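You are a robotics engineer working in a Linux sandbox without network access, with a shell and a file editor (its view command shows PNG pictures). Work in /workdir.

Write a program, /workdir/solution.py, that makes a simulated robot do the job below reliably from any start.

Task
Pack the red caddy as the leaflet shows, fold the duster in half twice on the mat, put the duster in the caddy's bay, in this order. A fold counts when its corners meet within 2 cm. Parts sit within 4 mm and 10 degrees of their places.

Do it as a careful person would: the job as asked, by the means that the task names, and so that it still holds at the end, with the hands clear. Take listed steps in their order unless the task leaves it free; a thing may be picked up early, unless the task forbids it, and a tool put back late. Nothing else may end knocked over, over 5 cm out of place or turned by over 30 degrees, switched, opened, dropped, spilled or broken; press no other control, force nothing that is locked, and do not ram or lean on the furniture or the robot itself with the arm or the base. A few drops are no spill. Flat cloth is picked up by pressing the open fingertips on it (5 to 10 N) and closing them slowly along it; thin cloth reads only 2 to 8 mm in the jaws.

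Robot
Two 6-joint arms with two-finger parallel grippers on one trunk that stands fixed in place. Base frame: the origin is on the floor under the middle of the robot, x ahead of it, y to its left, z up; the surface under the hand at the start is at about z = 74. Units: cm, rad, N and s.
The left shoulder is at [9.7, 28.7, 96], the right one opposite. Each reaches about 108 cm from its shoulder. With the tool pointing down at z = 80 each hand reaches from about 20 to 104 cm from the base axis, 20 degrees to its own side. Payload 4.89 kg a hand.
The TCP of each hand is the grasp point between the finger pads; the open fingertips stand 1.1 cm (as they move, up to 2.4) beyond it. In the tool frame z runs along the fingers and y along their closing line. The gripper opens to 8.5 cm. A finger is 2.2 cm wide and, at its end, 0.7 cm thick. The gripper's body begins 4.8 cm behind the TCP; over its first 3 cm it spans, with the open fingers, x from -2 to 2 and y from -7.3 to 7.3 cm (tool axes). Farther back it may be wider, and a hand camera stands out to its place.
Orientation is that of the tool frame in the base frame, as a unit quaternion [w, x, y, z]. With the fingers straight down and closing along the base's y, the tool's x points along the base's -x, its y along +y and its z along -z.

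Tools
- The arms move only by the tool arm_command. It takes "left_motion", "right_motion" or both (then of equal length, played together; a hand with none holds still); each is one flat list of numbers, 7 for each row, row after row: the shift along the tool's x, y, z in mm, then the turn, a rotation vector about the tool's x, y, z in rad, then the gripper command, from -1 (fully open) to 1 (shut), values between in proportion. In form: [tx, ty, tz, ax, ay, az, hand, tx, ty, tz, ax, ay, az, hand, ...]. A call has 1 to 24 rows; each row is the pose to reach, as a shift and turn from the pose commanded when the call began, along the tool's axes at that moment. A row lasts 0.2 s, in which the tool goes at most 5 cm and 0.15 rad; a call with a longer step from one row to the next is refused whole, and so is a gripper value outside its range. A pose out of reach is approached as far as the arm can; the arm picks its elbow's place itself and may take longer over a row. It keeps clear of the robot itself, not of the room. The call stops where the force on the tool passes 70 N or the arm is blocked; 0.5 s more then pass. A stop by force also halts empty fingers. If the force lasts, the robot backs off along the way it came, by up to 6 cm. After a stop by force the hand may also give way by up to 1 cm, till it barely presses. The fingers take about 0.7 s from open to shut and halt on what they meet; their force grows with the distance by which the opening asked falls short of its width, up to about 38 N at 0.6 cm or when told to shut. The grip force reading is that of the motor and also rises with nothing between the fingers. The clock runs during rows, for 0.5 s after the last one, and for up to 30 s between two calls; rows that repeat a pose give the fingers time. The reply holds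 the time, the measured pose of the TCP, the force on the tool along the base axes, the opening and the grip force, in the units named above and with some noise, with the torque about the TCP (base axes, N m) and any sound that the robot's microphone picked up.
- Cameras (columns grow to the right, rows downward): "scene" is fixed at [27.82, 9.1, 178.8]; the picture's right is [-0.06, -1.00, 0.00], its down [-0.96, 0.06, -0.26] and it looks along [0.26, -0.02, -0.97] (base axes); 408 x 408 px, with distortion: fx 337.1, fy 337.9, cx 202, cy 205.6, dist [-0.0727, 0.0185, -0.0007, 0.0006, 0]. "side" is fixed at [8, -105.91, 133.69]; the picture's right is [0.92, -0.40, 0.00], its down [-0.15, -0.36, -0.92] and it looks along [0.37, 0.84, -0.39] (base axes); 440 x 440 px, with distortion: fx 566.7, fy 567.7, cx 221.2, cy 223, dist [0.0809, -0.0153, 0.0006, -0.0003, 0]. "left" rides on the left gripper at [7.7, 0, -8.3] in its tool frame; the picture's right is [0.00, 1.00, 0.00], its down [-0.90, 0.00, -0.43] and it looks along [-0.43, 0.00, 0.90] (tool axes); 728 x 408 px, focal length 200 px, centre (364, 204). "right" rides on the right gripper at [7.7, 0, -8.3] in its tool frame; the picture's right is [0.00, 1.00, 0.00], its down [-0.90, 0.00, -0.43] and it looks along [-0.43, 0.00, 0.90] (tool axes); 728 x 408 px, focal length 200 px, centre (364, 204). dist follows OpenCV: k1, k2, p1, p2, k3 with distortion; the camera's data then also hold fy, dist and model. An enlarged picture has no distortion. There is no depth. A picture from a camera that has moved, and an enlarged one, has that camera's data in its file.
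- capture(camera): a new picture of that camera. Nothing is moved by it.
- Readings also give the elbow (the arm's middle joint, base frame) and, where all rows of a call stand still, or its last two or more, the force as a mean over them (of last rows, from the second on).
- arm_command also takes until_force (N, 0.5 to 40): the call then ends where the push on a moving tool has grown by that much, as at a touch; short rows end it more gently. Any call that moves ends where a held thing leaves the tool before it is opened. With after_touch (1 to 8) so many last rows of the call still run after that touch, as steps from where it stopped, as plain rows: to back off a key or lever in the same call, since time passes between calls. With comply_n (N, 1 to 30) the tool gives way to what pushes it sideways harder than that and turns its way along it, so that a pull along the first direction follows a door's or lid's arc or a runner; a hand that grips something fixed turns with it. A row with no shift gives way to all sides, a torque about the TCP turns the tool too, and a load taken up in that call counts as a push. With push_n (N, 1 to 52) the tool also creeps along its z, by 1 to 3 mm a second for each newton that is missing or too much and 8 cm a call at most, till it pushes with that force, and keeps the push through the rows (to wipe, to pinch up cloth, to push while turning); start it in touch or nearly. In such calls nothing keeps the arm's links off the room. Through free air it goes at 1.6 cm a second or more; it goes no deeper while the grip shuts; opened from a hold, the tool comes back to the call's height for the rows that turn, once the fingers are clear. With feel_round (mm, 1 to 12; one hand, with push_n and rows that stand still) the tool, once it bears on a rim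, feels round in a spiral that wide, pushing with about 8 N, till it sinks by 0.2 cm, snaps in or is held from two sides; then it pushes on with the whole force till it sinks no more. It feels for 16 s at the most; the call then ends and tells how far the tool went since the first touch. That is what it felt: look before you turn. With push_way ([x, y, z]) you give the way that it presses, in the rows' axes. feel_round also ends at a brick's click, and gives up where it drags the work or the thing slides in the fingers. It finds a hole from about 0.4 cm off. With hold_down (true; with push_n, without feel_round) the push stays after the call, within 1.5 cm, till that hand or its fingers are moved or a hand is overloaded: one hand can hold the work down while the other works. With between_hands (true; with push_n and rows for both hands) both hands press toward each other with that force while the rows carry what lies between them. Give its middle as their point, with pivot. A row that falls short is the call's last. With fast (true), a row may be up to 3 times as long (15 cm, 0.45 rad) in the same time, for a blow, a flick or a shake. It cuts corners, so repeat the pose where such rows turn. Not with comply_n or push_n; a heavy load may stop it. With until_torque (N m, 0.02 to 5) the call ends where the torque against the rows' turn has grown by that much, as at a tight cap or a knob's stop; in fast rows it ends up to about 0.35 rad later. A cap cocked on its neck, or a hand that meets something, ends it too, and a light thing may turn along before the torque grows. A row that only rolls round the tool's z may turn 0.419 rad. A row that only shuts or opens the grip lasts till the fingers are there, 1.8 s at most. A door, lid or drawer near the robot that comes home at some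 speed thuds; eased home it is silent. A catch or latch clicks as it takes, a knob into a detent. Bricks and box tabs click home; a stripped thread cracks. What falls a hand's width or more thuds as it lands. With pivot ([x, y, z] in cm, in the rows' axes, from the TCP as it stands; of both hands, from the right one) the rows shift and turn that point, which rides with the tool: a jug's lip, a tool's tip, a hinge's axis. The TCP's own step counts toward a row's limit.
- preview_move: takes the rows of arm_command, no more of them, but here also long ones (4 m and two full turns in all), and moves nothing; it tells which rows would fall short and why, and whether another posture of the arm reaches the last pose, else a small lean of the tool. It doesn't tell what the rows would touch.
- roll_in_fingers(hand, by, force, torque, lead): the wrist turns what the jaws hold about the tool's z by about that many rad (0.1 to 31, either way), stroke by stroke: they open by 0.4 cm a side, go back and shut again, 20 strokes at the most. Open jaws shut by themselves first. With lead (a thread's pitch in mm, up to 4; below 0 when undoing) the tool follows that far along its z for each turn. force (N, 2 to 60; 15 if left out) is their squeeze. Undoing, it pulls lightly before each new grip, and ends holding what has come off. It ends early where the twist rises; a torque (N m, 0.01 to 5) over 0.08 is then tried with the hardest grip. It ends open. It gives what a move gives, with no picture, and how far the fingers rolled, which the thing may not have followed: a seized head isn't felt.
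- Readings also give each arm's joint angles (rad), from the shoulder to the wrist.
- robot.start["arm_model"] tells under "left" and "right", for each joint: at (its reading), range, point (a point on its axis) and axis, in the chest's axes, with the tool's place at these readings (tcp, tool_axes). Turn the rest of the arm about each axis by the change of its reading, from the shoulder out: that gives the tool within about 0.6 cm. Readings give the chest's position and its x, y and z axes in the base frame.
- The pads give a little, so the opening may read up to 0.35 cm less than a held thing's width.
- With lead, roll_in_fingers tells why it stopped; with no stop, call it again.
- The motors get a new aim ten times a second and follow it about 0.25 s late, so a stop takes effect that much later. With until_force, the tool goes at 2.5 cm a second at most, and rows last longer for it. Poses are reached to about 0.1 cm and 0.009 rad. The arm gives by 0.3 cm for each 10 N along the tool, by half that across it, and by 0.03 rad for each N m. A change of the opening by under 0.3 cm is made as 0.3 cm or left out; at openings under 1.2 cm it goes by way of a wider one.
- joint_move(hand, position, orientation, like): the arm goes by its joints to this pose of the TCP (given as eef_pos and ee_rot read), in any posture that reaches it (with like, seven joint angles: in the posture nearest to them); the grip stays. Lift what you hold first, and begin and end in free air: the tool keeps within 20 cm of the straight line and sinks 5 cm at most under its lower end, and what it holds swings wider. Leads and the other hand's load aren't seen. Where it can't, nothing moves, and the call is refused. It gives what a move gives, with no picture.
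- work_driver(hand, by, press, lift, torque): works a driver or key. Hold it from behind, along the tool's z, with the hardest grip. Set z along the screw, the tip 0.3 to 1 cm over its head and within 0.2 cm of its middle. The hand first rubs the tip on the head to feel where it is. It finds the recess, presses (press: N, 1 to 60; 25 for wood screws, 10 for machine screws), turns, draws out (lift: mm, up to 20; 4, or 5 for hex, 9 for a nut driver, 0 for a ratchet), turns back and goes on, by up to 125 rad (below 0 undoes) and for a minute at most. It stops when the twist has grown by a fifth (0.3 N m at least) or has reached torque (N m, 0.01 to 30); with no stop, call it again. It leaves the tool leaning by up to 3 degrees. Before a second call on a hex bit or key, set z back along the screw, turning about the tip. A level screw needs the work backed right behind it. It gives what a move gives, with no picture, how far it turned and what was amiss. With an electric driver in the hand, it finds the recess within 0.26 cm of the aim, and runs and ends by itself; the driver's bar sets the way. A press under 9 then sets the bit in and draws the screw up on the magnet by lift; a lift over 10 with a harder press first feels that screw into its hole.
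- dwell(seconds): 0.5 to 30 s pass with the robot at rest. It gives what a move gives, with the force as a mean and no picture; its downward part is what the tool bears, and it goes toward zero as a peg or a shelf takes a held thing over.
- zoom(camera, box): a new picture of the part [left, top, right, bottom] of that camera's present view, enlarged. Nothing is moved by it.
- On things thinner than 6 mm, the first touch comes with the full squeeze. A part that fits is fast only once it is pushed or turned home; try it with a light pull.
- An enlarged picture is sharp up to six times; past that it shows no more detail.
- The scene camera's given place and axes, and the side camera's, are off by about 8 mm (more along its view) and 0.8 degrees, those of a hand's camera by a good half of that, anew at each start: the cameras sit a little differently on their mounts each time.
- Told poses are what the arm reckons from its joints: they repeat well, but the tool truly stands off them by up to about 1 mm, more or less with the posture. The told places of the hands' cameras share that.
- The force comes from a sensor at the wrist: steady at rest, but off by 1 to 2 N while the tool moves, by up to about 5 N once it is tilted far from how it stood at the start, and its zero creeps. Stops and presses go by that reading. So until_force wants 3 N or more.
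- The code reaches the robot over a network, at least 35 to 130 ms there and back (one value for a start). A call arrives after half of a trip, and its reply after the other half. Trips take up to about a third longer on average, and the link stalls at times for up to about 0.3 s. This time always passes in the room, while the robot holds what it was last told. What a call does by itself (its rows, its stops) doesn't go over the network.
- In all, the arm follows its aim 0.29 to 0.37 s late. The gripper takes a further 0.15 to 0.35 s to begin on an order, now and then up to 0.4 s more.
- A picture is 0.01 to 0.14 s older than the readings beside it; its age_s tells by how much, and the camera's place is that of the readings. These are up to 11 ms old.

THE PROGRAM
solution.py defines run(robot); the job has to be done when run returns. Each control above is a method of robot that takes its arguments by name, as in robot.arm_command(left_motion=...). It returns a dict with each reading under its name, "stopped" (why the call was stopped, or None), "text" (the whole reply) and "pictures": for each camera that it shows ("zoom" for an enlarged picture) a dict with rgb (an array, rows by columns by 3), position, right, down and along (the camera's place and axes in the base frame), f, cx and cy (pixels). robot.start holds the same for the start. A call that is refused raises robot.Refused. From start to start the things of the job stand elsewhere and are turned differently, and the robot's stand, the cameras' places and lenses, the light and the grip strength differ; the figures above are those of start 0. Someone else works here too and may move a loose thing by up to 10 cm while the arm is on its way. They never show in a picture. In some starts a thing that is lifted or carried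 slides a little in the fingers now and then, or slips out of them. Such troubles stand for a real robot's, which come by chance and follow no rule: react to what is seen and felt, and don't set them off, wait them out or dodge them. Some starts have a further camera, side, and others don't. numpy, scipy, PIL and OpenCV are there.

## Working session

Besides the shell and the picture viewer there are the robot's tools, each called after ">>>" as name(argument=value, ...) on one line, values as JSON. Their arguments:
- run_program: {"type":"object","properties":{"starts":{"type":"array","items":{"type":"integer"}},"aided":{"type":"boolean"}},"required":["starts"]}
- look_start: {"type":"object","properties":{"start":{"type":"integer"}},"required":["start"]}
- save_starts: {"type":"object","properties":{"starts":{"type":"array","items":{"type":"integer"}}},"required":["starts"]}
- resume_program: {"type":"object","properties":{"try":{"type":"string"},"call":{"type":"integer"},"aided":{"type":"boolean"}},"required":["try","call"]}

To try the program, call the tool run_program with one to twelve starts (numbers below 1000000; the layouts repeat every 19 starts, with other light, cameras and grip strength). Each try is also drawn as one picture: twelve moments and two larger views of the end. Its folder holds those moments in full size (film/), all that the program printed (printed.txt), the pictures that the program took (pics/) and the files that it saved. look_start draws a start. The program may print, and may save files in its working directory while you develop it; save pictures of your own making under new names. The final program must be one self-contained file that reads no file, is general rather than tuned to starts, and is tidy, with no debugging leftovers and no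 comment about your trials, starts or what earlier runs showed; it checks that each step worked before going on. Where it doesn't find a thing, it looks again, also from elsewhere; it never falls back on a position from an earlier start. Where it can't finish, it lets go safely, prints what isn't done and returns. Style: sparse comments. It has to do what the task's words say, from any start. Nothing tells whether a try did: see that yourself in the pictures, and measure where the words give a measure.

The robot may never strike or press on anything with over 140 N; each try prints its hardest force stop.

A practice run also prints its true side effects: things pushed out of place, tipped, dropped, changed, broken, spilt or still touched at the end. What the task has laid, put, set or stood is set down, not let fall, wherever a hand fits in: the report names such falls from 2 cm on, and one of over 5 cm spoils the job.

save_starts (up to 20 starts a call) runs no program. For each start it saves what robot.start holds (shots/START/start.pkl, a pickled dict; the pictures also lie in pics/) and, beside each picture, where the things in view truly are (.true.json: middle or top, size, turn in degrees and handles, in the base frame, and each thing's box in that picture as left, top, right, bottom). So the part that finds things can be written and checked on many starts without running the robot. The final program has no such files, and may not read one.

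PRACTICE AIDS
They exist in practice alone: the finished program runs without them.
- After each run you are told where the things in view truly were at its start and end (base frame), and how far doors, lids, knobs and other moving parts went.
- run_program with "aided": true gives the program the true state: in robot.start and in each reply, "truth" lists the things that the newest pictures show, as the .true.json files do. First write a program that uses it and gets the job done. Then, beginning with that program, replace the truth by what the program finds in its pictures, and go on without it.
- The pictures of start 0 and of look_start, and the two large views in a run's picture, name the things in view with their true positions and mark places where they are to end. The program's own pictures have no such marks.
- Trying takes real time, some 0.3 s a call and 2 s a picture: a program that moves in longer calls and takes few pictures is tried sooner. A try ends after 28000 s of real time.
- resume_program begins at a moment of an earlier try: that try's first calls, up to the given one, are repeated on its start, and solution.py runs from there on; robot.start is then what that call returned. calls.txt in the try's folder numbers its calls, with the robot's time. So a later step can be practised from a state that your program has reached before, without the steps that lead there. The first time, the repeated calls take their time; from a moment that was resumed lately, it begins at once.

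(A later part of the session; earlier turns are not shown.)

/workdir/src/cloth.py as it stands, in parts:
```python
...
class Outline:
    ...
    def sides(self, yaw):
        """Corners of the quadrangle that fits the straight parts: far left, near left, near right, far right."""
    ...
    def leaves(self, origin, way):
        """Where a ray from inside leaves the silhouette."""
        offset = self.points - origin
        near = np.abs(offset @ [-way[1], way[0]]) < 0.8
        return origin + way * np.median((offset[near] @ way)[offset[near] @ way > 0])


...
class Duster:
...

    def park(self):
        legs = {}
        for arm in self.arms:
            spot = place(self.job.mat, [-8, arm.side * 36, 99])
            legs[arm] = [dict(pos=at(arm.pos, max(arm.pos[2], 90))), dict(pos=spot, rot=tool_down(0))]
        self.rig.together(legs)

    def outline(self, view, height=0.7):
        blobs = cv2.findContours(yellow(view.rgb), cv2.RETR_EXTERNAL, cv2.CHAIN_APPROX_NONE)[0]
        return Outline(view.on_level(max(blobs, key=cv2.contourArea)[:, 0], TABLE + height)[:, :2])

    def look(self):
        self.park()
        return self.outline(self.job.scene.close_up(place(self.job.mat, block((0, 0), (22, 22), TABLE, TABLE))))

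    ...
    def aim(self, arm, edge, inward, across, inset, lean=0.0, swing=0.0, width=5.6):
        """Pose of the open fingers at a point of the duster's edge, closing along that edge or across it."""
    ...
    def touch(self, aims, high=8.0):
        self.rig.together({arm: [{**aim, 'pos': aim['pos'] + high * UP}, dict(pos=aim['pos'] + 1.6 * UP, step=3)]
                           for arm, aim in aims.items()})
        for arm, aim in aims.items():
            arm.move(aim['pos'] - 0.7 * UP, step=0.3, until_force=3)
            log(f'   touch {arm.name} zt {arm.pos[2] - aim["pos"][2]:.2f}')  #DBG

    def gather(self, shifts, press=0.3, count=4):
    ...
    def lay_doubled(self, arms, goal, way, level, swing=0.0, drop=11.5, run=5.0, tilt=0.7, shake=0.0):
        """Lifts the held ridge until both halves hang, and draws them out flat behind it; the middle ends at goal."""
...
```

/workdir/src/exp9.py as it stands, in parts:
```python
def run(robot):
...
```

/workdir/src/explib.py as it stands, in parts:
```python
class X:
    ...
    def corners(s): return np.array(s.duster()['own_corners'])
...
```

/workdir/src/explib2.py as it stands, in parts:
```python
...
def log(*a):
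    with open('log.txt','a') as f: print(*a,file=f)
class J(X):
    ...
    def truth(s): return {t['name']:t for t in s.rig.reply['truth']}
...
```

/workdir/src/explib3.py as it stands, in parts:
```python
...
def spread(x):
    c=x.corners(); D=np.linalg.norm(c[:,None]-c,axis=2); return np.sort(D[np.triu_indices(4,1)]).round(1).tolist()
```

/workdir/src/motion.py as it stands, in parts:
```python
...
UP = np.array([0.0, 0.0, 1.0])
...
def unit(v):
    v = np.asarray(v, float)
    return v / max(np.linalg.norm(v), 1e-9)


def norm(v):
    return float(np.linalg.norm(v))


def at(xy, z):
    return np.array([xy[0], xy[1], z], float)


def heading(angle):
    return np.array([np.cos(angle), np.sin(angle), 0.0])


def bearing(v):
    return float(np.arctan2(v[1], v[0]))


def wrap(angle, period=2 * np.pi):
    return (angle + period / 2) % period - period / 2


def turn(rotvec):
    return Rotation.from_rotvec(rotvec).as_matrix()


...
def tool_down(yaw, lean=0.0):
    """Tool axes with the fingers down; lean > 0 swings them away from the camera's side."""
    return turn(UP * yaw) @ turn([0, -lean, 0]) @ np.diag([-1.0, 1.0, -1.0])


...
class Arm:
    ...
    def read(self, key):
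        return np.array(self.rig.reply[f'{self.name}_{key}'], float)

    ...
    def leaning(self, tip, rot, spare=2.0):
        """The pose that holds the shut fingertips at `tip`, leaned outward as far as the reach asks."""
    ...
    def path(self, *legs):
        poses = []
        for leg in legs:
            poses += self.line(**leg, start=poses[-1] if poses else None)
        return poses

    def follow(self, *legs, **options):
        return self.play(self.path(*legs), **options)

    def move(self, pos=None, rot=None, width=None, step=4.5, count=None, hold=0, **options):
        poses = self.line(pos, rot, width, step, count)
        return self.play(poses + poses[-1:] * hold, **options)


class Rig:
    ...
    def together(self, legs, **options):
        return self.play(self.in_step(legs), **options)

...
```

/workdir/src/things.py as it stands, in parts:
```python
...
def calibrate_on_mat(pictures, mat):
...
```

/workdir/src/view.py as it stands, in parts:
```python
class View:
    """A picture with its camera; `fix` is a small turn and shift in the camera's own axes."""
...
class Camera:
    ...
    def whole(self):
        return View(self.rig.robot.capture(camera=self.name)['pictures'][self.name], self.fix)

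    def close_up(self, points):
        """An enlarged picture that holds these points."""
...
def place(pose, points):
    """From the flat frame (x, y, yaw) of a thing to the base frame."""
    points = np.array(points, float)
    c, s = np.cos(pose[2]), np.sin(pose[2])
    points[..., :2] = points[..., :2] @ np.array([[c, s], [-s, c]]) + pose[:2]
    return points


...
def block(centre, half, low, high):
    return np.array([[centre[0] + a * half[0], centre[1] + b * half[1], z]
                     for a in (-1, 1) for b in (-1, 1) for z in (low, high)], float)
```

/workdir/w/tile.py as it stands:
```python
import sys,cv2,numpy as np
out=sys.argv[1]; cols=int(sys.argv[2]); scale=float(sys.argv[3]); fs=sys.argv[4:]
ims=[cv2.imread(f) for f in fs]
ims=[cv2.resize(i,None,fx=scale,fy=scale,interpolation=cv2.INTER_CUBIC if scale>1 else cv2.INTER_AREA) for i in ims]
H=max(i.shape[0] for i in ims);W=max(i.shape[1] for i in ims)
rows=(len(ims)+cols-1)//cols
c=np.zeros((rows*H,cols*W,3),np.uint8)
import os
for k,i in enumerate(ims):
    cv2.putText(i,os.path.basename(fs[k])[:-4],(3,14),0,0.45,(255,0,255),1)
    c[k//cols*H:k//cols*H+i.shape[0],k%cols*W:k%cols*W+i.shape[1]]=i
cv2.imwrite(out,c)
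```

View /workdir/w/a.png

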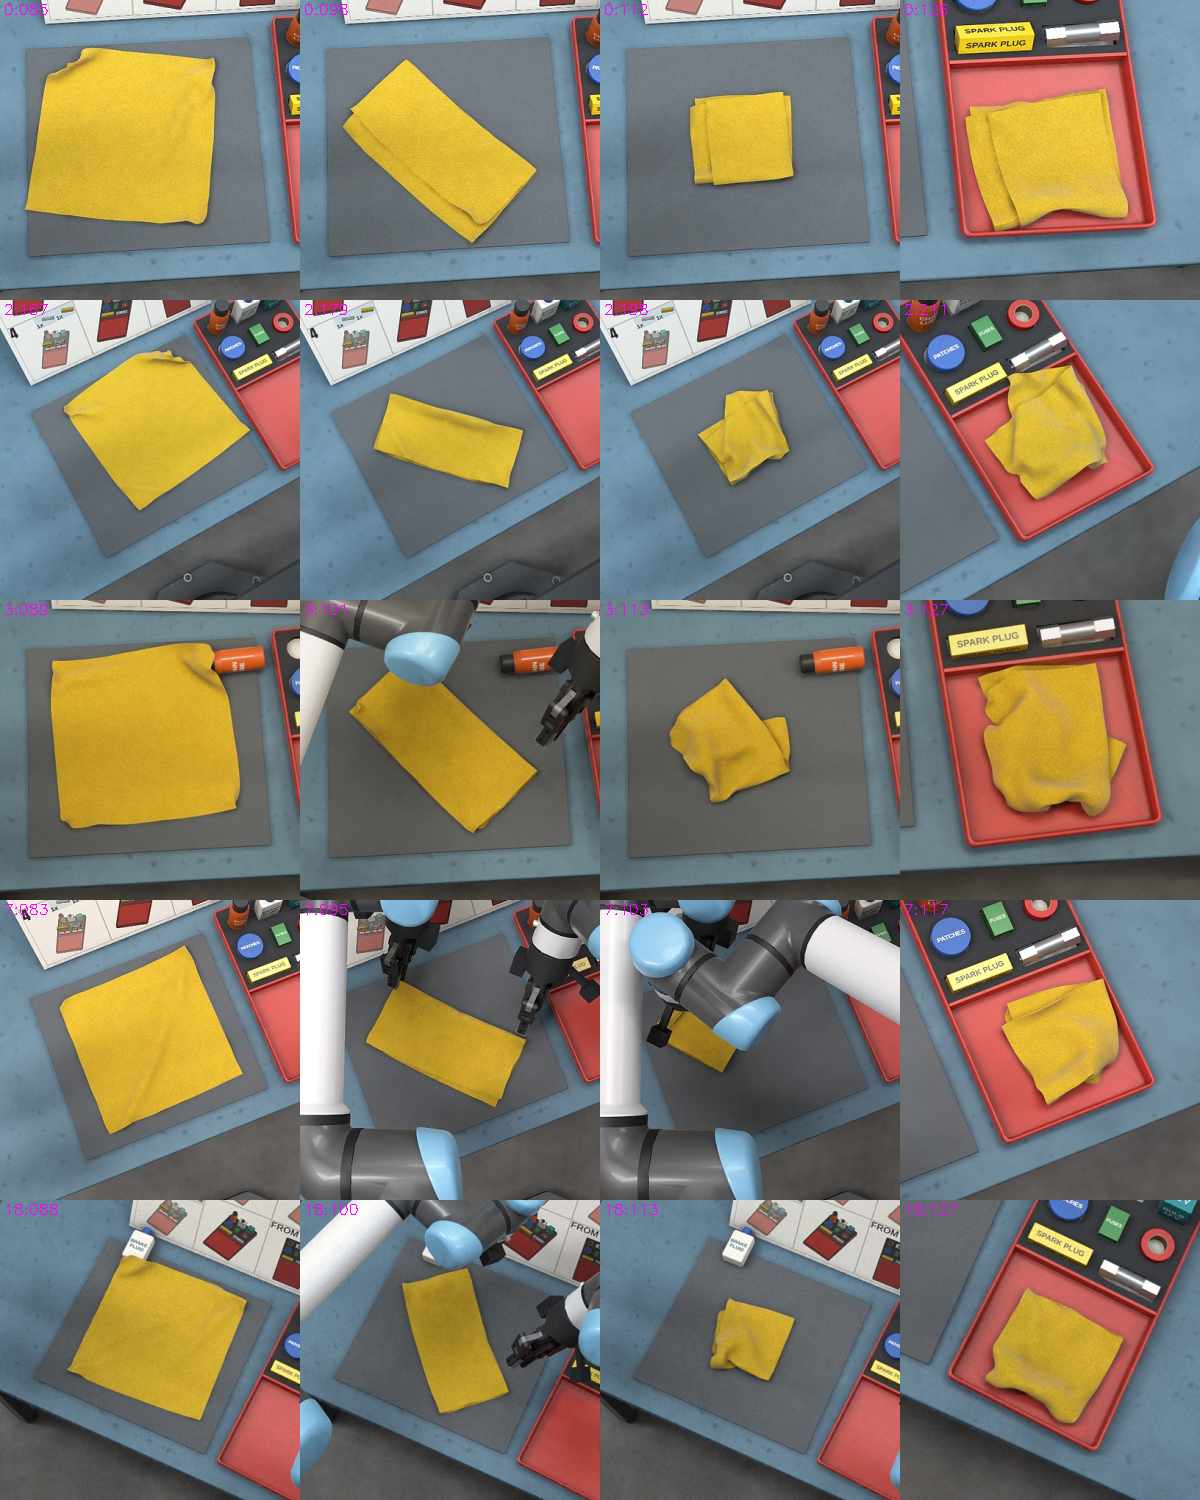

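```bash
cd /workdir; python - <<'E'
import re,glob,numpy as np
for d in sorted(glob.glob('runs/016_start*')):
    L=open(d+'/log.txt').read().splitlines()
    for i,l in enumerate(L):
        if l.startswith('   down'):
            held=eval(l[l.index('[('):l.index(' t ')]); c0=np.array(eval(re.search(r' t [\d.]+ (\[\[.*\]\])',l).group(1))); m=re.search(r' t [\d.]+ (\[\[.*\]\]) ([\d.]+)',L[i+1]); c1=np.array(eval(m.group(1)))
            if float(m.group(2))<0.8: continue
            out=[]
            for name,tip,rel in held:
                for k,r in rel:
                    way=[x for x in L[:i] if 'pinch '+name in x][-1].split()[3:6]
                    out.append(f'{k} {way[0]}/{way[1]} rel{r} d{(c1[k]-c0[k]).round(1).tolist()} z{c1[k,2]-74.6:.1f}')
            print(d[9:],l.split()[2],' | '.join(out))
E
ls runs/016_start0/pics | grep zoom.png; python - <<'E'
import glob,cv2,subprocess
fs=[f for s in (0,2,14,18,11) for f in sorted(glob.glob(f'/workdir/runs/016_start{s}/pics/*zoom.png')) if cv2.imread(f).shape[1]>500]
print(fs); subprocess.run(['python','/workdir/w/tile.py','/workdir/w/a.png','3','0.75']+fs[:9])
E
```

```text
start0 1 3 0.0/5.0 rel[-1.0, 1.4, 0.7] d[0.0, 0.0, 0.0] z0.0 | 2 0.0/3.2 rel[-0.9, 0.0, -0.2] d[0.3, -0.6, -0.7] z0.1
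start1 1 1 0.0/3.2 rel[0.1, 0.0, -1.1] d[1.2, -1.1, -0.3] z1.3 | 0 0.0/3.2 rel[0.4, 0.1, -0.0] d[-0.5, -1.0, 0.3] z1.2
start10 1 1 0.0/3.2 rel[-0.7, 0.0, -0.4] d[3.0, 1.5, -1.9] z0.1 | 2 1.6/3.4 rel[0.0, 0.0, -1.4] d[1.4, 0.0, -0.3] z2.0
start10 -1 0 0.0/3.2 rel[0.0, 0.0, -0.2] d[-4.0, -0.2, -0.5] z0.8 | 3 1.6/3.4 rel[-0.4, 0.9, 0.3] d[-0.6, -0.4, 0.2] z1.3
start11 1 0 0.0/3.2 rel[0.4, -0.0, -0.7] d[-0.6, 0.6, 0.2] z1.8 | 1 0.0/3.2 rel[-0.4, 0.1, -1.6] d[0.3, 0.0, -0.2] z2.2
start11 1 3 0.0/3.2 rel[-0.6, -0.0, -0.8] d[3.5, 0.2, -1.1] z0.4 | 2 0.0/3.2 rel[0.6, 0.0, -1.0] d[1.0, -0.6, -1.9] z0.0
start14 1 1 0.0/5.0 rel[-0.7, 0.3, 1.3] d[2.3, 1.0, -0.6] z0.0 | 2 0.0/3.2 rel[-0.3, -0.1, 0.5] d[1.6, -1.3, 0.5] z1.6
start14 -1 0 1.6/3.4 rel[1.9, -0.1, 0.1] d[-1.6, -0.5, 0.2] z1.8 | 3 0.0/3.2 rel[-1.2, 0.0, -0.9] d[-1.9, 0.2, -1.5] z1.0
start14 1 2 1.6/3.4 rel[-1.5, -0.1, 0.0] d[1.7, -0.5, 0.1] z2.0 | 3 0.0/3.2 rel[-0.2, -0.0, -1.0] d[1.9, -0.4, -0.7] z1.4
start14 -1 1 0.0/3.2 rel[-0.3, -0.0, -0.0] d[-2.0, 0.2, -1.3] z0.0 | 0 0.0/3.2 rel[0.6, 0.1, 0.1] d[-3.3, -1.0, -1.1] z0.0
start18 1 1 0.0/3.2 rel[-0.1, 0.1, 0.1] d[0.3, -0.3, 0.0] z2.6 | 2 0.0/3.2 rel[-0.0, -0.1, 0.4] d[2.3, -1.0, -0.6] z0.1
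start2 1 0 0.0/3.2 rel[0.1, -0.0, -1.4] d[3.5, 0.4, -0.3] z2.1 | 3 0.0/5.0 rel[1.3, -1.3, 0.6] d[2.7, -0.5, -0.8] z0.5
start3 1 0 0.0/3.2 rel[0.7, 1.2, 0.6] d[2.3, -0.4, -0.2] z0.1 | 3 0.0/3.2 rel[-1.9, -0.1, -0.0] d[-0.7, 1.0, -1.0] z2.4
start5 1 3 0.0/3.2 rel[-0.2, 0.0, -1.6] d[1.5, 0.0, 0.0] z2.2 | 2 0.0/3.2 rel[-0.8, 0.1, -0.0] d[1.0, -0.8, 0.7] z1.4
start6 1 0 1.6/3.4 rel[0.9, -0.0, -1.2] d[3.3, -0.1, -0.9] z1.6 | 3 0.0/3.2 rel[-0.4, 0.0, 0.0] d[2.2, -0.8, -1.5] z0.0
start7 1 1 0.0/3.2 rel[0.3, -0.0, 0.0] d[1.0, 0.3, -0.6] z0.0 | 2 0.0/3.2 rel[0.5, 0.1, -1.8] d[3.2, -1.1, -1.1] z1.5
start8 -1 3 1.6/3.4 rel[-0.2, 0.1, -0.3] d[-1.3, -0.3, -0.1] z0.9 | 2 1.6/3.4 rel[0.2, 0.0, -1.2] d[-0.7, -0.5, -0.6] z1.1
start8 1 0 0.0/3.2 rel[-0.2, 0.1, -0.1] d[-1.2, 1.1, 1.0] z1.8 | 3 0.0/3.2 rel[-0.0, 0.0, -1.2] d[-1.5, -1.2, -1.4] z0.6
start8 1 1 0.0/3.2 rel[-0.2, -0.0, -1.0] d[-1.5, -0.1, -1.0] z0.7 | 2 0.0/3.2 rel[-1.0, -0.0, 0.1] d[0.1, -1.1, 1.0] z1.9
start8 1 0 0.0/3.2 rel[-0.2, -0.0, -0.1] d[-0.1, 1.4, 1.0] z1.9 | 3 0.0/3.2 rel[-1.5, 0.0, -1.0] d[-1.3, -0.5, -0.8] z0.8
start8 1 1 0.0/3.2 rel[0.3, -0.1, -0.9] d[-1.1, -0.2, -0.5] z1.4 | 2 0.0/3.2 rel[-0.7, 0.1, 0.1] d[0.0, -0.6, 1.3] z2.0
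028_zoom.png
040_zoom.png
065_zoom.png
085_zoom.png
098_zoom.png
102_zoom.png
112_zoom.png
126_zoom.png
['/workdir/runs/016_start0/pics/102_zoom.png', '/workdir/runs/016_start2/pics/184_zoom.png', '/workdir/runs/016_start2/pics/189_zoom.png', '/workdir/runs/016_start14/pics/194_zoom.png', '/workdir/runs/016_start14/pics/199_zoom.png', '/workdir/runs/016_start14/pics/205_zoom.png', '/workdir/runs/016_start14/pics/211_zoom.png', '/workdir/runs/016_start18/pics/107_zoom.png', '/workdir/runs/016_start11/pics/129_zoom.png', '/workdir/runs/016_start11/pics/135_zoom.png']
```

View /workdir/w/a.png

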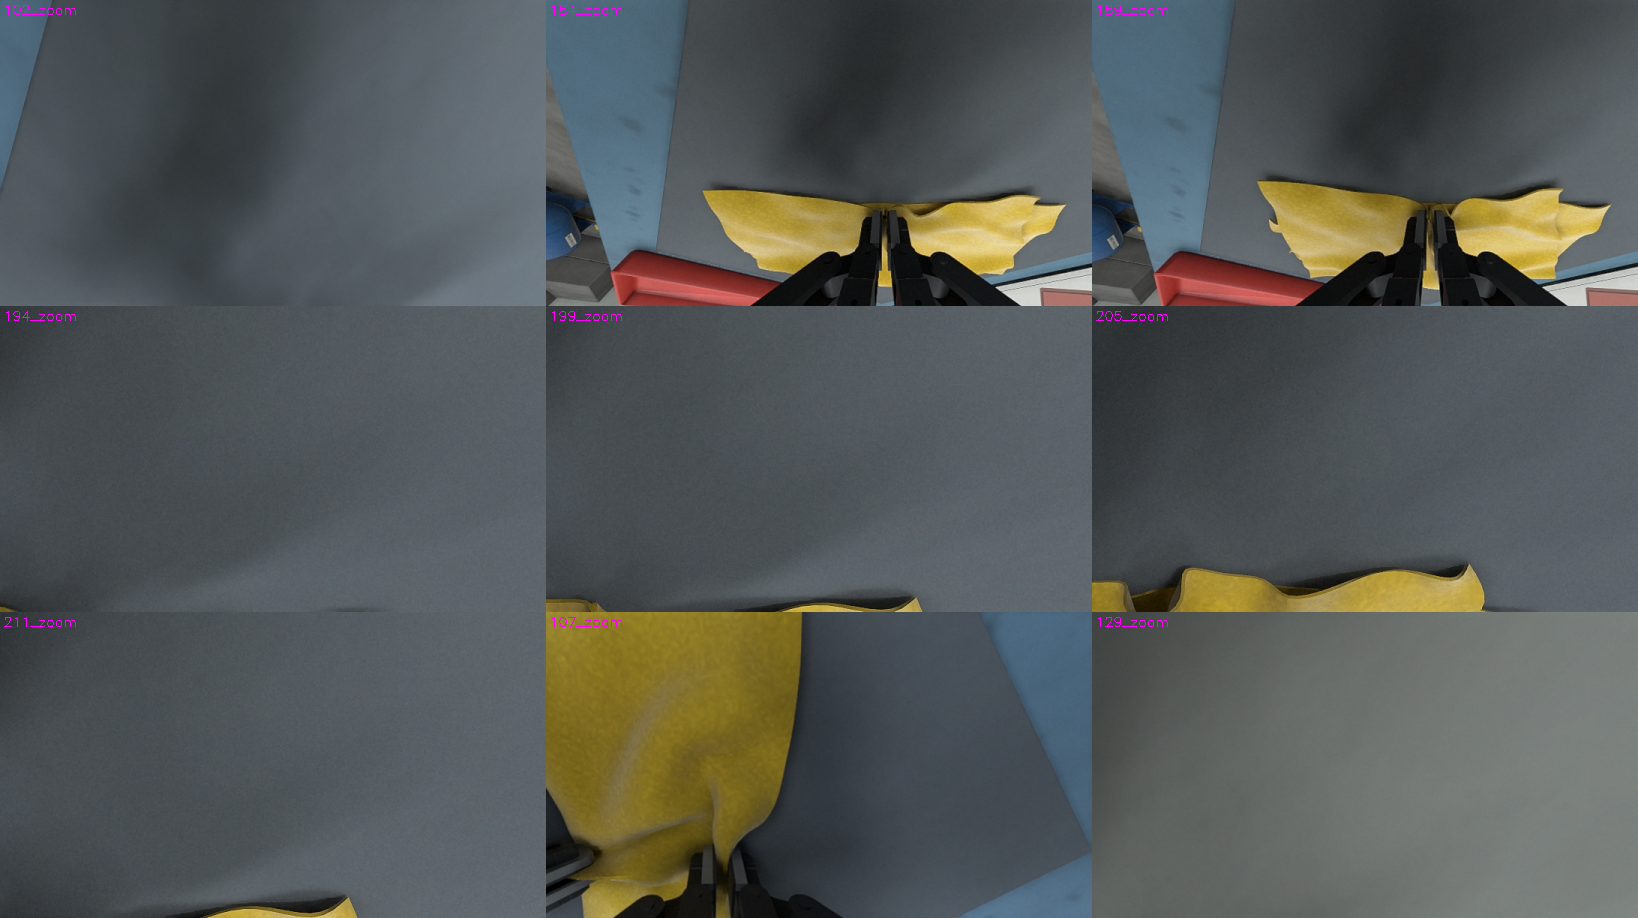

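```bash
cd /workdir; grep -n "" runs/016_start7/calls.txt | sed -n 76,84p; python - <<'E'
s=open('src/cloth.py').read()
a=s.index("    def park(self):"); b=s.index("    def outline(self")
s=s[:a]+'''    def park(self):
        legs = {}
        for arm in self.arms:
            spot = place(self.job.mat, [-8, arm.side * 38, 99])
            level = tool_down(bearing(arm.rot[:, 1]) - np.pi / 2)
            high = at(arm.pos, max(arm.pos[2], 90))
            legs[arm] = [dict(pos=high), dict(pos=high + (spot - high) * [0.2, 0.6, 0.6]), dict(pos=spot, rot=level)]
        if self.rig.together(legs):  #DBG
            log('PARK', self.rig.reply['text'][:400])  #DBG

'''+s[b:]
open('src/cloth.py','w').write(s)
E
cat > src/exp10.py <<'E'

def peek(x,cam,a,p,az,dist=14,el=0.5,half=9):
    # camera at given azimuth/elevation from p
    d=heading(az)*np.cos(el)+UP*np.sin(el)
    rot=tool_down(az+np.pi); rot=turn(np.cross(UP,heading(az))*max(0,np.pi/2-el-0.75))@rot
    pos=at(p,74.5)+d*dist-rot@np.array([7.7,0,-8.3]); pos[2]=max(pos[2],80.5)
    a.follow(dict(pos=at(pos,pos[2]+8),rot=rot,width=8.5),dict(pos=pos),dict(count=2))
    cam.whole(); a.move(at(pos,92))
def run(robot):
    x=J(robot); d=Duster(x); L,R=x.L,x.R
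    cams={a:Camera(x.rig,a.name,a) for a in (L,R)}
    v=x.scene.close_up(place(x.mat,block((0,0),(22,22),74,76))); x.scene.fix=calibrate_on_mat([v.picture],x.mat); o=d.outline(View(v.picture,x.scene.fix))
    def show(t): print(t,x.corners().tolist(),spread(x))
    show('flat'); c=x.corners()
    peek(x,cams[R],R,c[2],-1.9)
    R.follow(dict(pos=at(c[2]+[-0.5,0.5,0],84),rot=tool_down(0),width=0),dict(pos=at(c[2]+[-0.5,0.5,0],80))); R.move(at(R.pos,76.4),step=0.4,until_force=5); show('pressed'); R.move(at(R.pos,84),step=2); show('pat')
    o=d.look(); q=o.sides(0); print(q.round(1).tolist())
    pts=[(q[0]+q[1])/2,(q[2]+q[3])/2]; mid=(pts[0]+pts[1])/2; u=unit(pts[0]-pts[1])
    swing=wrap(x.mat[2]+np.pi/4-bearing(u))
    d.touch({a:d.aim(a,o.leaves(mid,u*a.side),bearing(-u*a.side),False,0.2,swing=swing) for a in (L,R)})
    d.gather({L:0,R:0},count=7); print(L.opening,R.opening); cams[L].whole(); cams[R].whole()
    way=heading(x.mat[2]-np.pi/4)[:2]
    old=x.show; x.show=lambda t:(show(t),cams[R].whole(),cams[L].whole())
    d.lay_doubled([L,R],x.mat[:2],way,74.5,swing,drop=11.5)
    x.show=old
    o=d.look(); show('fold1')
    c=x.corners(); peek(x,cams[R],R,c[2]+[5,-5,0],-2.3)
E
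cat src/motion.py src/view.py src/things.py src/explib.py src/cloth.py src/explib2.py src/explib3.py src/exp10.py > solution.py
```

```text
76:76 241.3 s arm_command
77:77 242.2 s arm_command
78:78 242.3 s zoom
79:79 243.8 s arm_command
80:80 245.2 s arm_command
81:81 246.1 s arm_command
82:82 247.8 s arm_command
83:83 249.8 s arm_command
84:84 252.1 s arm_command
```

```bash
cd /workdir; grep zoom runs/016_start7/calls.txt
```

```text
20 93.7 s zoom
29 116.5 s zoom
45 156.2 s zoom
61 197.1 s zoom
71 224.6 s zoom
78 242.3 s zoom
90 270.6 s zoom
```

>>> resume_program(try="016_start7", call=61, aided=true)

```text
start 7: the program ran to its end; ended at 251 s after 30 calls; force stops 0; side effects: none; picture: runs/017_start7/film.png
truly, at the start (base frame, cm): breakdown caddy middle [61.5, -28.5, 75.3], turned -90.0 degrees; chain lube can middle [71.0, -8.5, 79.4], turned -90.0 degrees; brake fluid bottle middle [71.0, 13.5, 78.4], turned -90.0 degrees; bulb carton middle [71.0, 2.5, 77.3], turned -90.0 degrees; patch tin middle [60.5, 2.5, 75.7], turned -90.0 degrees; fuse carton middle [50.5, -8.5, 75.6], turned -90.0 degrees; tape roll middle [60.5, 13.5, 75.4], turned -90.0 degrees; spark plug carton middle [60.5, -8.5, 75.6], turned -90.0 degrees; box spanner middle [50.5, 7.5, 75.5], turned -90.0 degrees; duster middle [77.4, 34.6, 76.0], its own corners [[70.3, 40.4, 75.8], [75.2, 34.4, 74.3], [72.9, 29.0, 74.1], [83.1, 41.6, 74.1]], 24% lying open; mat top [60.5, 2.5, 74.5], turned -90.0 degrees; caddy's bay top [52.9, -28.5, 74.3], turned -90.0 degrees; rubber mat middle [60.5, 2.5, 74.2], turned -90.0 degrees
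truly, at the end (base frame, cm): breakdown caddy middle [61.5, -28.5, 75.3], turned -90.0 degrees; chain lube can middle [76.0, -22.3, 80.3], turned -90.0 degrees; brake fluid bottle middle [76.1, -28.5, 79.3], turned -90.0 degrees; bulb carton middle [76.2, -34.7, 78.2], turned -90.0 degrees; patch tin middle [70.0, -22.3, 76.6], turned -91.0 degrees; fuse carton middle [70.0, -28.7, 76.5], turned -90.0 degrees; tape roll middle [70.1, -34.8, 76.3], turned -90.0 degrees; spark plug carton middle [64.4, -23.9, 76.5], turned -90.0 degrees; box spanner middle [64.5, -33.4, 76.9], turned -90.0 degrees; duster middle [60.3, 2.3, 74.9], its own corners [[66.0, 16.5, 74.6], [65.5, 14.4, 74.9], [46.2, -3.8, 74.6], [46.5, -2.7, 74.6]], 50% lying open; mat top [60.5, 2.5, 74.5], turned -90.0 degrees; caddy's bay top [52.9, -28.5, 74.3], turned -90.0 degrees; rubber mat middle [60.5, 2.5, 74.2], turned -90.0 degrees; leaflet middle [91.4, -4.9, 87.3], turned -89.0 degrees
flat [[46.9, 14.8, 74.6], [73.3, 15.0, 74.6], [75.3, -11.0, 76.1], [48.3, -12.0, 74.6]] [26.1, 26.4, 26.8, 27.1, 36.8, 38.4]
pressed [[46.9, 14.8, 74.6], [73.3, 15.0, 74.6], [75.6, -11.4, 74.6], [48.3, -12.0, 74.6]] [26.4, 26.5, 26.8, 27.3, 36.8, 38.9]
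pat [[46.9, 14.8, 74.6], [73.3, 15.0, 74.6], [75.5, -11.3, 75.5], [48.3, -12.0, 74.6]] [26.4, 26.4, 26.8, 27.2, 36.8, 38.7]
[[74.1, 15.9], [46.9, 15.2], [48.0, -12.0], [75.3, -11.6]]
0.23 0.83
   lifted [[61.7, 20.8, 80.1], [60.7, 19.8, 80.5], [42.6, 0.1, 80.7], [42.6, 1.1, 80.2]] [1.1, 1.5, 26.0, 26.8, 27.4, 28.2]
   laid [0.23, 0.23] [[66.0, 16.6, 74.6], [65.6, 14.5, 74.9], [46.2, -3.7, 74.6], [46.5, -2.7, 74.7]] [1.0, 2.2, 25.7, 26.6, 27.4, 28.4]
fold1 [[66.0, 16.5, 74.6], [65.5, 14.4, 74.9], [46.2, -3.8, 74.6], [46.5, -2.7, 74.6]] [1.1, 2.2, 25.6, 26.5, 27.4, 28.4]
```

```bash
cd /workdir; ls runs/017_start7/pics/*.png; python w/tile.py w/a.png 2 1.0 $(ls runs/017_start7/pics/*{left,right}.png | sort | grep -v /000_)
```

```text
runs/017_start7/pics/084_zoom.png
runs/017_start7/pics/085_scene.png
runs/017_start7/pics/086_left.png
runs/017_start7/pics/087_right.png
runs/017_start7/pics/088_zoom.png
runs/017_start7/pics/090_right.png
runs/017_start7/pics/097_zoom.png
runs/017_start7/pics/103_left.png
runs/017_start7/pics/104_right.png
runs/017_start7/pics/106_right.png
runs/017_start7/pics/107_left.png
runs/017_start7/pics/109_right.png
runs/017_start7/pics/110_left.png
runs/017_start7/pics/114_zoom.png
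runs/017_start7/pics/116_right.png
```

View /workdir/w/a.png

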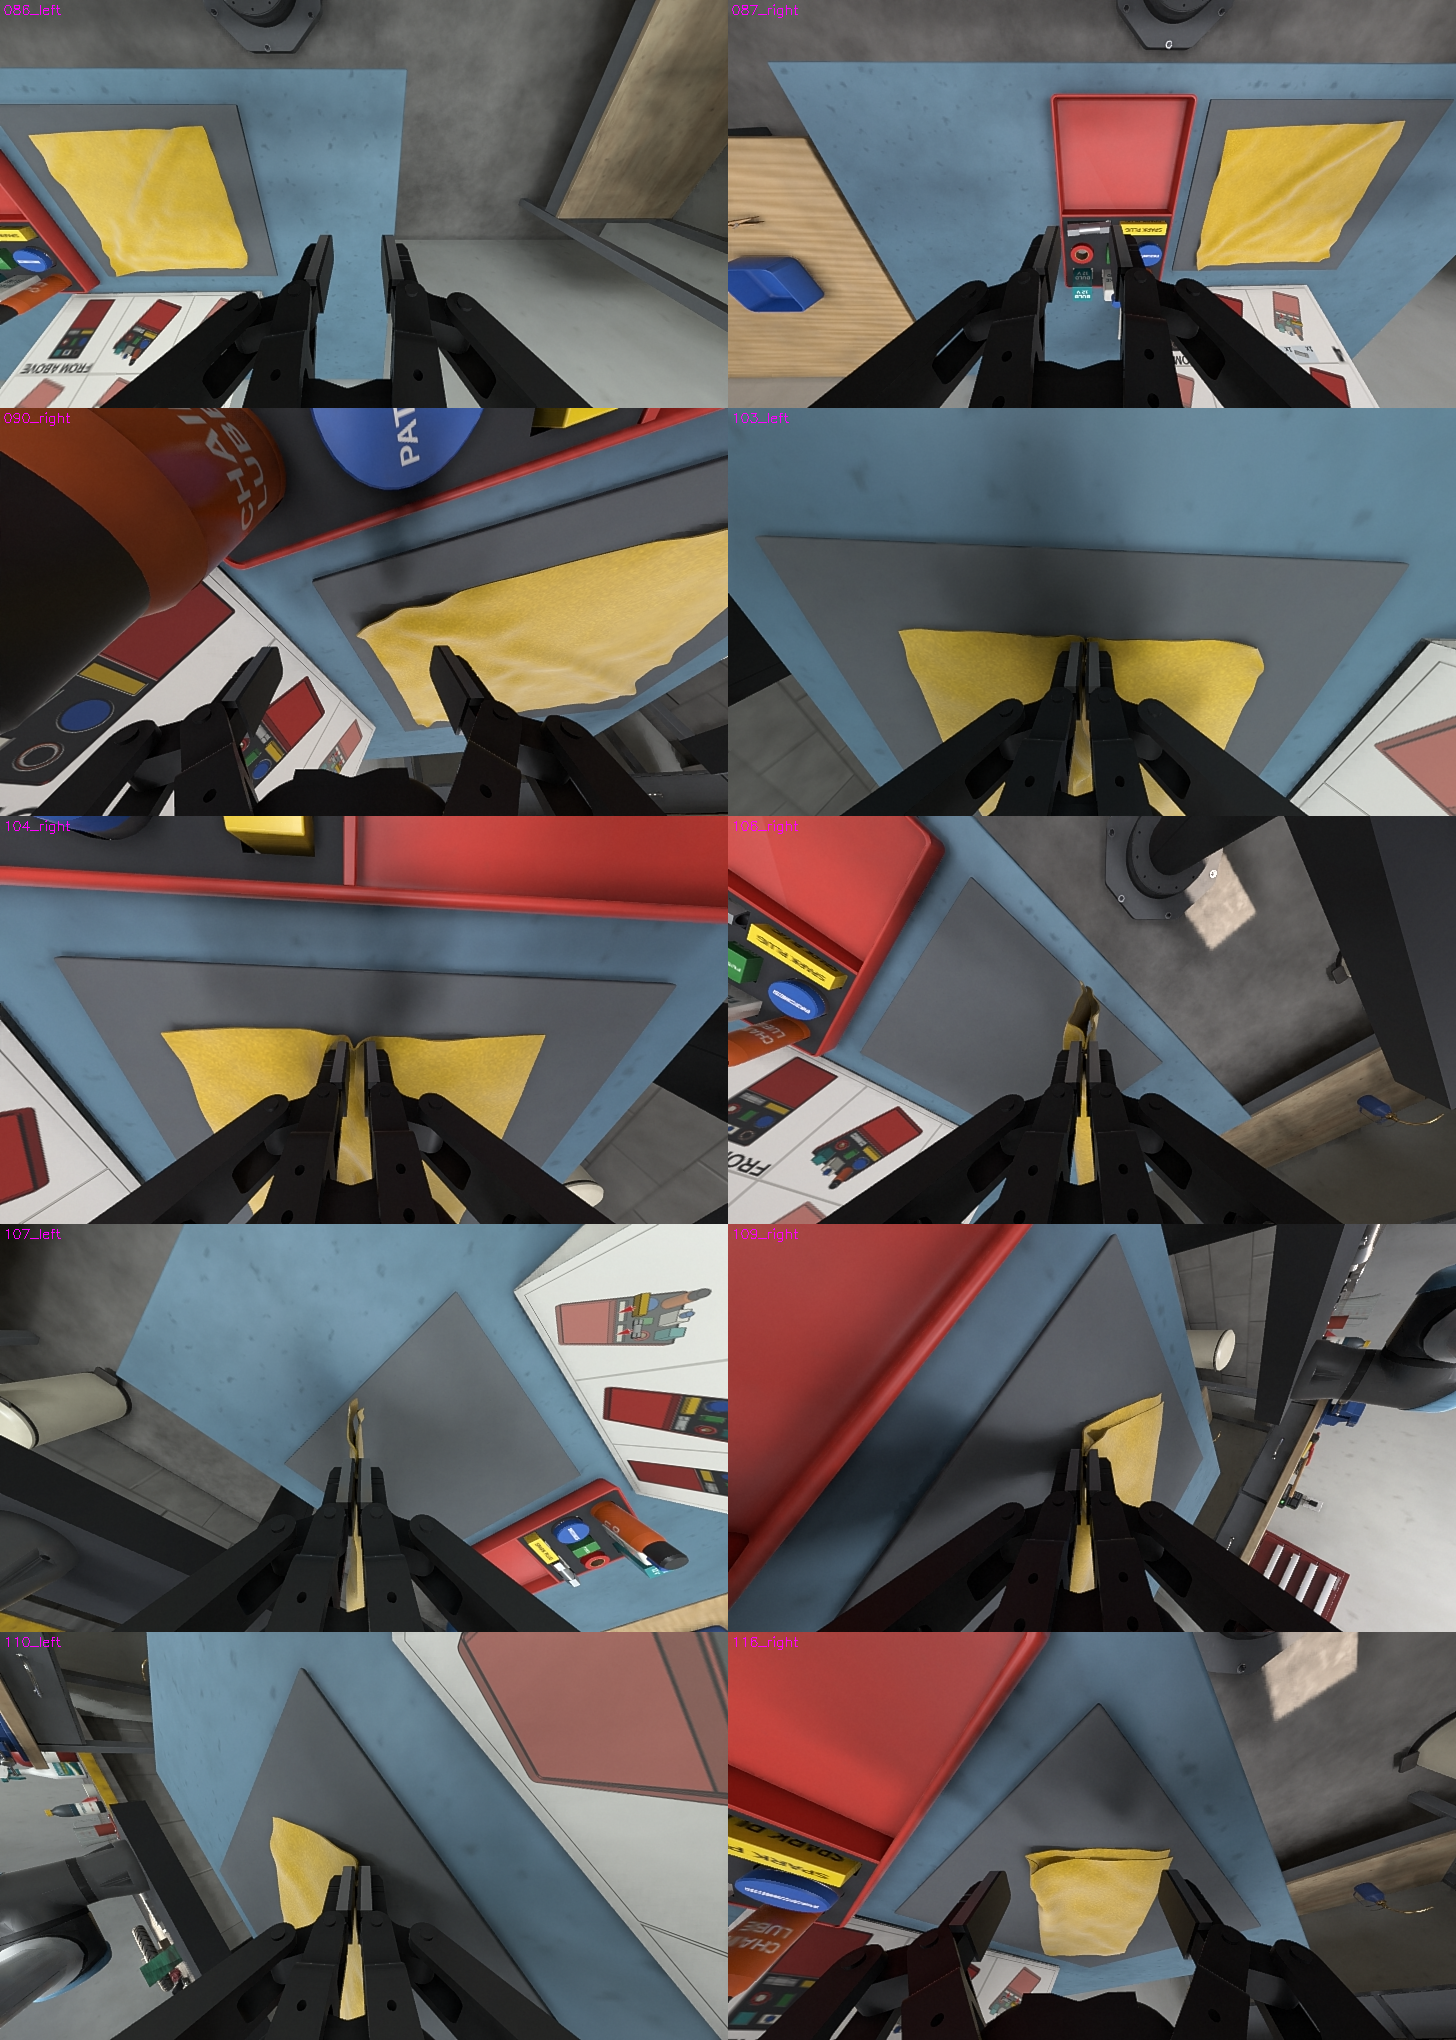

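```bash
cd /workdir; cat > src/explib4.py <<'E'

def fold1(x,d,o,sign=1):
    L,R=x.L,x.R; q=o.sides(x.mat[2]); c=x.corners()
    pts=[(q[0]+q[1])/2,(q[2]+q[3])/2]; mid=(pts[0]+pts[1])/2; u=unit(pts[0]-pts[1])
    swing=wrap(x.mat[2]+np.pi/4-bearing(u))
    d.touch({a:d.aim(a,o.leaves(mid,u*a.side),bearing(-u*a.side),False,0.2,swing=swing) for a in (L,R)})
    d.gather({L:0,R:0},count=6)
    way=sign*heading(x.mat[2]-np.pi/4)[:2]
    upper=[i for i in range(4) if (c[i,:2]-mid)@heading(bearing(way)-swing)[:2]<0]
    d.lay_doubled([L,R],x.mat[:2],way,74.5,swing,drop=11.5)
    c=x.corners(); pairs=[(i,min((j for j in range(4) if j not in upper),key=lambda j:norm(c[i]-c[j]))) for i in upper]
    return way,pairs
def nudge(x,a,p,shift,rot,press=0.12):
    a.follow(dict(pos=at(a.pos,max(a.pos[2],82))),dict(pos=at(p,82),rot=rot,width=0),dict(pos=at(p,78.8),step=2.5))
    a.move(at(p,76.4),step=0.3,until_force=3)
    z=a.pos[2]-press
    a.follow(dict(pos=at(p,z)),dict(pos=at(p+shift,z),step=0.5),dict(count=2)); x.show(f'   slid F {a.read("contact_force")}')
    a.follow(dict(pos=at(p+shift,82),step=1.5))
def away(x,a,d):
    a.follow(dict(pos=at(a.pos,max(a.pos[2],88))),dict(pos=place(x.mat,[-8,a.side*38,99])))
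E
cat > src/exp11.py <<'E'

def run(robot):
    x=J(robot); d=Duster(x); L,R=x.L,x.R
    cams={a:Camera(x.rig,a.name,a) for a in (L,R)}
    v=x.scene.close_up(place(x.mat,block((0,0),(22,22),74,76))); x.scene.fix=calibrate_on_mat([v.picture],x.mat); o=d.outline(View(v.picture,x.scene.fix))
    def show(t): print(t,x.corners().tolist(),spread(x))
    x.show=show
    way,pairs=fold1(x,d,o,-1); o=d.look(); show(f'fold1 {pairs}')
    for i,j in pairs:
        c=x.corners(); e=(c[j]-c[i])[:2]; p=c[i,:2]+3.2*unit(unit(o.centre-c[i,:2])+0.4*way); a=L if p[1]>x.mat[1] else R
        nudge(x,a,p,e,tool_down(0)); show(f'nudged {e.round(1)}'); away(x,a,d)
    o=d.look()
    q=o.sides(bearing(way)); w=unit(q[0]+q[3]-q[1]-q[2]); side=unit(q[2]+q[3]-q[0]-q[1]); c=x.corners()
    move,rest=sorted([c[list(p)].mean(0)[:2] for p in pairs],key=lambda p:p@side)
    ell=4.0; edge=o.leaves(move+ell*w+5*side,-side); goal=rest+ell*w+(edge-move)@side*-side
    d.touch({R:d.aim(R,edge,bearing(side),True,2.1,0.03)}); d.gather({R:at(side*2.6,0)},count=7); cams[R].whole()
    t=d.tip(R)[:2]; goal=goal-(4.8-0.5)*side; r0=R.rot; over=np.cross(UP,at(side,0))
    def leg(xy,h,tilt): return dict(**R.leaning(at(xy,74.5+h),turn(over*tilt)@r0),step=1.5)
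    R.follow(leg(t,1.5,0),leg(t+(goal-t)*0.4,8.6,0),leg(t+(goal-t)*0.55,8.8,0)); show('apex'); cams[R].whole()
    R.follow(leg(goal-side,3,0.4),leg(goal,1.7,0.6)); show('down'); cams[R].whole()
    R.follow(dict(width=2.5),dict(count=2)); show('open'); cams[R].whole()
    R.follow(dict(pos=R.pos+at(5*side,0),step=1.2)); show('swept'); cams[R].whole()
    o=d.look(); show('fold2')
    c=x.corners()[:,:2].mean(0); edge=o.leaves(c+ell*w-5*side,side)
    t=x.truth()["caddy's bay"]; yaw=np.radians(t['yaw']+90); swing=wrap(yaw-bearing(side))
    d.touch({R:d.aim(R,edge,bearing(-side),True,2.3,0.06,swing,6.0)}); d.gather({R:at(-side*2.6,0)},count=7); print('carry',R.opening); cams[R].whole()
    d.lay_doubled([R],np.array(t['top'][:2])-heading(yaw+np.pi/2)[:2]*(6.9-ell)-heading(yaw)[:2],heading(yaw)[:2],74.3,swing,drop=9.3,run=1.5,tilt=0.0)
    R.follow(dict(pos=at(R.pos,92)),dict(pos=place(x.mat,[-14,-55,99]))); show('bay')
    x.scene.close_up(block(t['top'],(14,14),74,76))
E
cat src/motion.py src/view.py src/things.py src/explib.py src/cloth.py src/explib2.py src/explib3.py src/explib4.py src/exp11.py > solution.py
```

```text
(no output)
```

>>> resume_program(try="016_start7", call=61, aided=true)

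```text
start 7: the program ran to its end; ended at 298 s after 50 calls; force stops 0; side effects: none; picture: runs/018_start7/film.png
truly, at the start (base frame, cm): breakdown caddy middle [61.5, -28.5, 75.3], turned -90.0 degrees; chain lube can middle [71.0, -8.5, 79.4], turned -90.0 degrees; brake fluid bottle middle [71.0, 13.5, 78.4], turned -90.0 degrees; bulb carton middle [71.0, 2.5, 77.3], turned -90.0 degrees; patch tin middle [60.5, 2.5, 75.7], turned -90.0 degrees; fuse carton middle [50.5, -8.5, 75.6], turned -90.0 degrees; tape roll middle [60.5, 13.5, 75.4], turned -90.0 degrees; spark plug carton middle [60.5, -8.5, 75.6], turned -90.0 degrees; box spanner middle [50.5, 7.5, 75.5], turned -90.0 degrees; duster middle [77.4, 34.6, 76.0], its own corners [[70.3, 40.4, 75.8], [75.2, 34.4, 74.3], [72.9, 29.0, 74.1], [83.1, 41.6, 74.1]], 24% lying open; mat top [60.5, 2.5, 74.5], turned -90.0 degrees; caddy's bay top [52.9, -28.5, 74.3], turned -90.0 degrees; rubber mat middle [60.5, 2.5, 74.2], turned -90.0 degrees
truly, at the end (base frame, cm): breakdown caddy middle [61.5, -28.5, 75.3], turned -90.0 degrees; chain lube can middle [76.0, -22.3, 80.3], turned -90.0 degrees; brake fluid bottle middle [76.1, -28.5, 79.3], turned -90.0 degrees; bulb carton middle [76.2, -34.7, 78.2], turned -90.0 degrees; patch tin middle [70.0, -22.3, 76.6], turned -91.0 degrees; fuse carton middle [70.0, -28.7, 76.5], turned -90.0 degrees; tape roll middle [70.1, -34.8, 76.3], turned -90.0 degrees; spark plug carton middle [64.4, -23.9, 76.5], turned -90.0 degrees; box spanner middle [64.5, -33.4, 76.9], turned -90.0 degrees; duster middle [51.7, -30.0, 75.4], its own corners [[58.1, -35.0, 74.5], [58.2, -35.0, 74.8], [59.8, -35.5, 76.4], [57.7, -34.9, 77.1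]], 22% lying open; mat top [60.5, 2.5, 74.5], turned -90.0 degrees; caddy's bay top [52.9, -28.5, 74.3], turned -90.0 degrees
   lifted [[78.8, 3.7, 80.1], [77.9, 2.9, 80.4], [60.2, -17.1, 80.2], [59.8, -15.9, 80.2]] [1.2, 1.3, 26.1, 26.7, 27.3, 27.9]
   laid [0.29, 0.31] [[74.4, 8.2, 74.6], [73.8, 7.3, 74.9], [54.8, -12.0, 74.9], [54.8, -11.3, 74.7]] [0.7, 1.1, 26.6, 27.1, 27.6, 28.1]
fold1 [(1, 0), (2, 3)] [[74.4, 8.2, 74.6], [73.8, 7.3, 74.9], [54.8, -12.0, 74.9], [54.8, -11.3, 74.7]] [0.7, 1.1, 26.6, 27.1, 27.6, 28.1]
   slid F [-0.8 -1.3  3. ] [[74.4, 8.3, 74.6], [74.1, 8.3, 74.7], [56.4, -12.0, 74.8], [54.8, -11.3, 74.6]] [0.3, 1.8, 26.9, 27.1, 27.5, 27.7]
nudged [0.6 0.9] [[74.4, 8.3, 74.6], [74.1, 8.4, 74.8], [56.4, -12.0, 74.8], [54.8, -11.3, 74.6]] [0.4, 1.8, 27.0, 27.1, 27.6, 27.7]
   slid F [ 1.5 -1.2  1.8] [[74.4, 8.2, 74.6], [73.9, 8.0, 74.8], [54.6, -11.2, 75.5], [54.8, -11.3, 74.8]] [0.6, 0.7, 27.2, 27.2, 27.6, 27.7]
nudged [-1.6  0.7] [[74.4, 8.2, 74.6], [73.9, 8.0, 74.8], [54.9, -11.6, 75.0], [54.8, -11.3, 74.8]] [0.4, 0.6, 27.2, 27.3, 27.6, 27.8]
apex [[74.5, 8.3, 74.6], [73.8, 7.7, 74.9], [64.2, -1.7, 84.3], [64.0, -1.6, 83.5]] [0.8, 1.0, 16.0, 16.4, 17.0, 17.3]
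down [[74.5, 8.3, 74.6], [73.8, 7.7, 74.9], [70.4, 4.5, 77.9], [69.9, 4.4, 77.2]] [0.9, 1.0, 5.5, 5.6, 6.5, 6.6]
open [[74.5, 8.3, 74.6], [73.8, 7.7, 74.9], [73.0, 5.6, 77.7], [71.4, 5.1, 77.3]] [1.0, 1.7, 3.6, 4.3, 4.4, 5.2]
swept [[74.5, 8.3, 74.6], [73.9, 7.8, 74.8], [74.2, 7.6, 76.7], [72.5, 6.5, 76.8]] [0.8, 1.9, 2.0, 2.2, 2.8, 3.5]
fold2 [[74.5, 8.3, 74.6], [73.9, 7.8, 74.8], [74.1, 7.6, 76.7], [72.5, 6.5, 76.8]] [0.8, 1.9, 1.9, 2.2, 2.8, 3.5]
carry 0.68
   lifted [[45.4, -34.9, 87.9], [45.6, -34.7, 88.6], [45.3, -35.6, 92.7], [44.3, -34.8, 91.8]] [0.8, 1.6, 3.5, 4.1, 4.2, 4.9]
   laid [0.52] [[56.3, -34.9, 75.2], [56.6, -34.6, 76.0], [56.2, -35.6, 80.1], [55.2, -34.8, 79.2]] [0.9, 1.6, 3.5, 4.1, 4.2, 5.0]
bay [[58.1, -35.0, 74.5], [58.2, -35.0, 74.8], [59.8, -35.5, 76.4], [57.7, -34.9, 77.1]] [0.3, 2.3, 2.3, 2.4, 2.6, 2.6]
```

```bash
cd /workdir; cat > w/mix.py <<'E'
import sys,glob,cv2,numpy as np,os
d=sys.argv[1]; H=int(sys.argv[2]); skip=int(sys.argv[3]) if len(sys.argv)>3 else 0; W=int(sys.argv[4]) if len(sys.argv)>4 else 1600
fs=sorted(glob.glob(f'/workdir/runs/{d}/pics/*.png'))[skip:]
rows=[[]]
for f in fs:
    i=cv2.imread(f)
    if i.shape[1]>500 and 'zoom' not in f: i=i[:,114:614]
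    i=cv2.resize(i,(i.shape[1]*H//i.shape[0],H),interpolation=cv2.INTER_AREA); cv2.putText(i,os.path.basename(f)[:-4],(3,14),0,0.5,(255,0,255),1)
    if sum(k.shape[1] for k in rows[-1])+i.shape[1]>W: rows.append([])
    rows[-1].append(i)
rows=[np.hstack(r) for r in rows]; W=max(r.shape[1] for r in rows)
cv2.imwrite('/workdir/w/a.png',np.vstack([np.pad(r,((0,0),(0,W-r.shape[1]),(0,0))) for r in rows]))
E
python w/mix.py 018_start7 320 5
```

```text
(no output)
```

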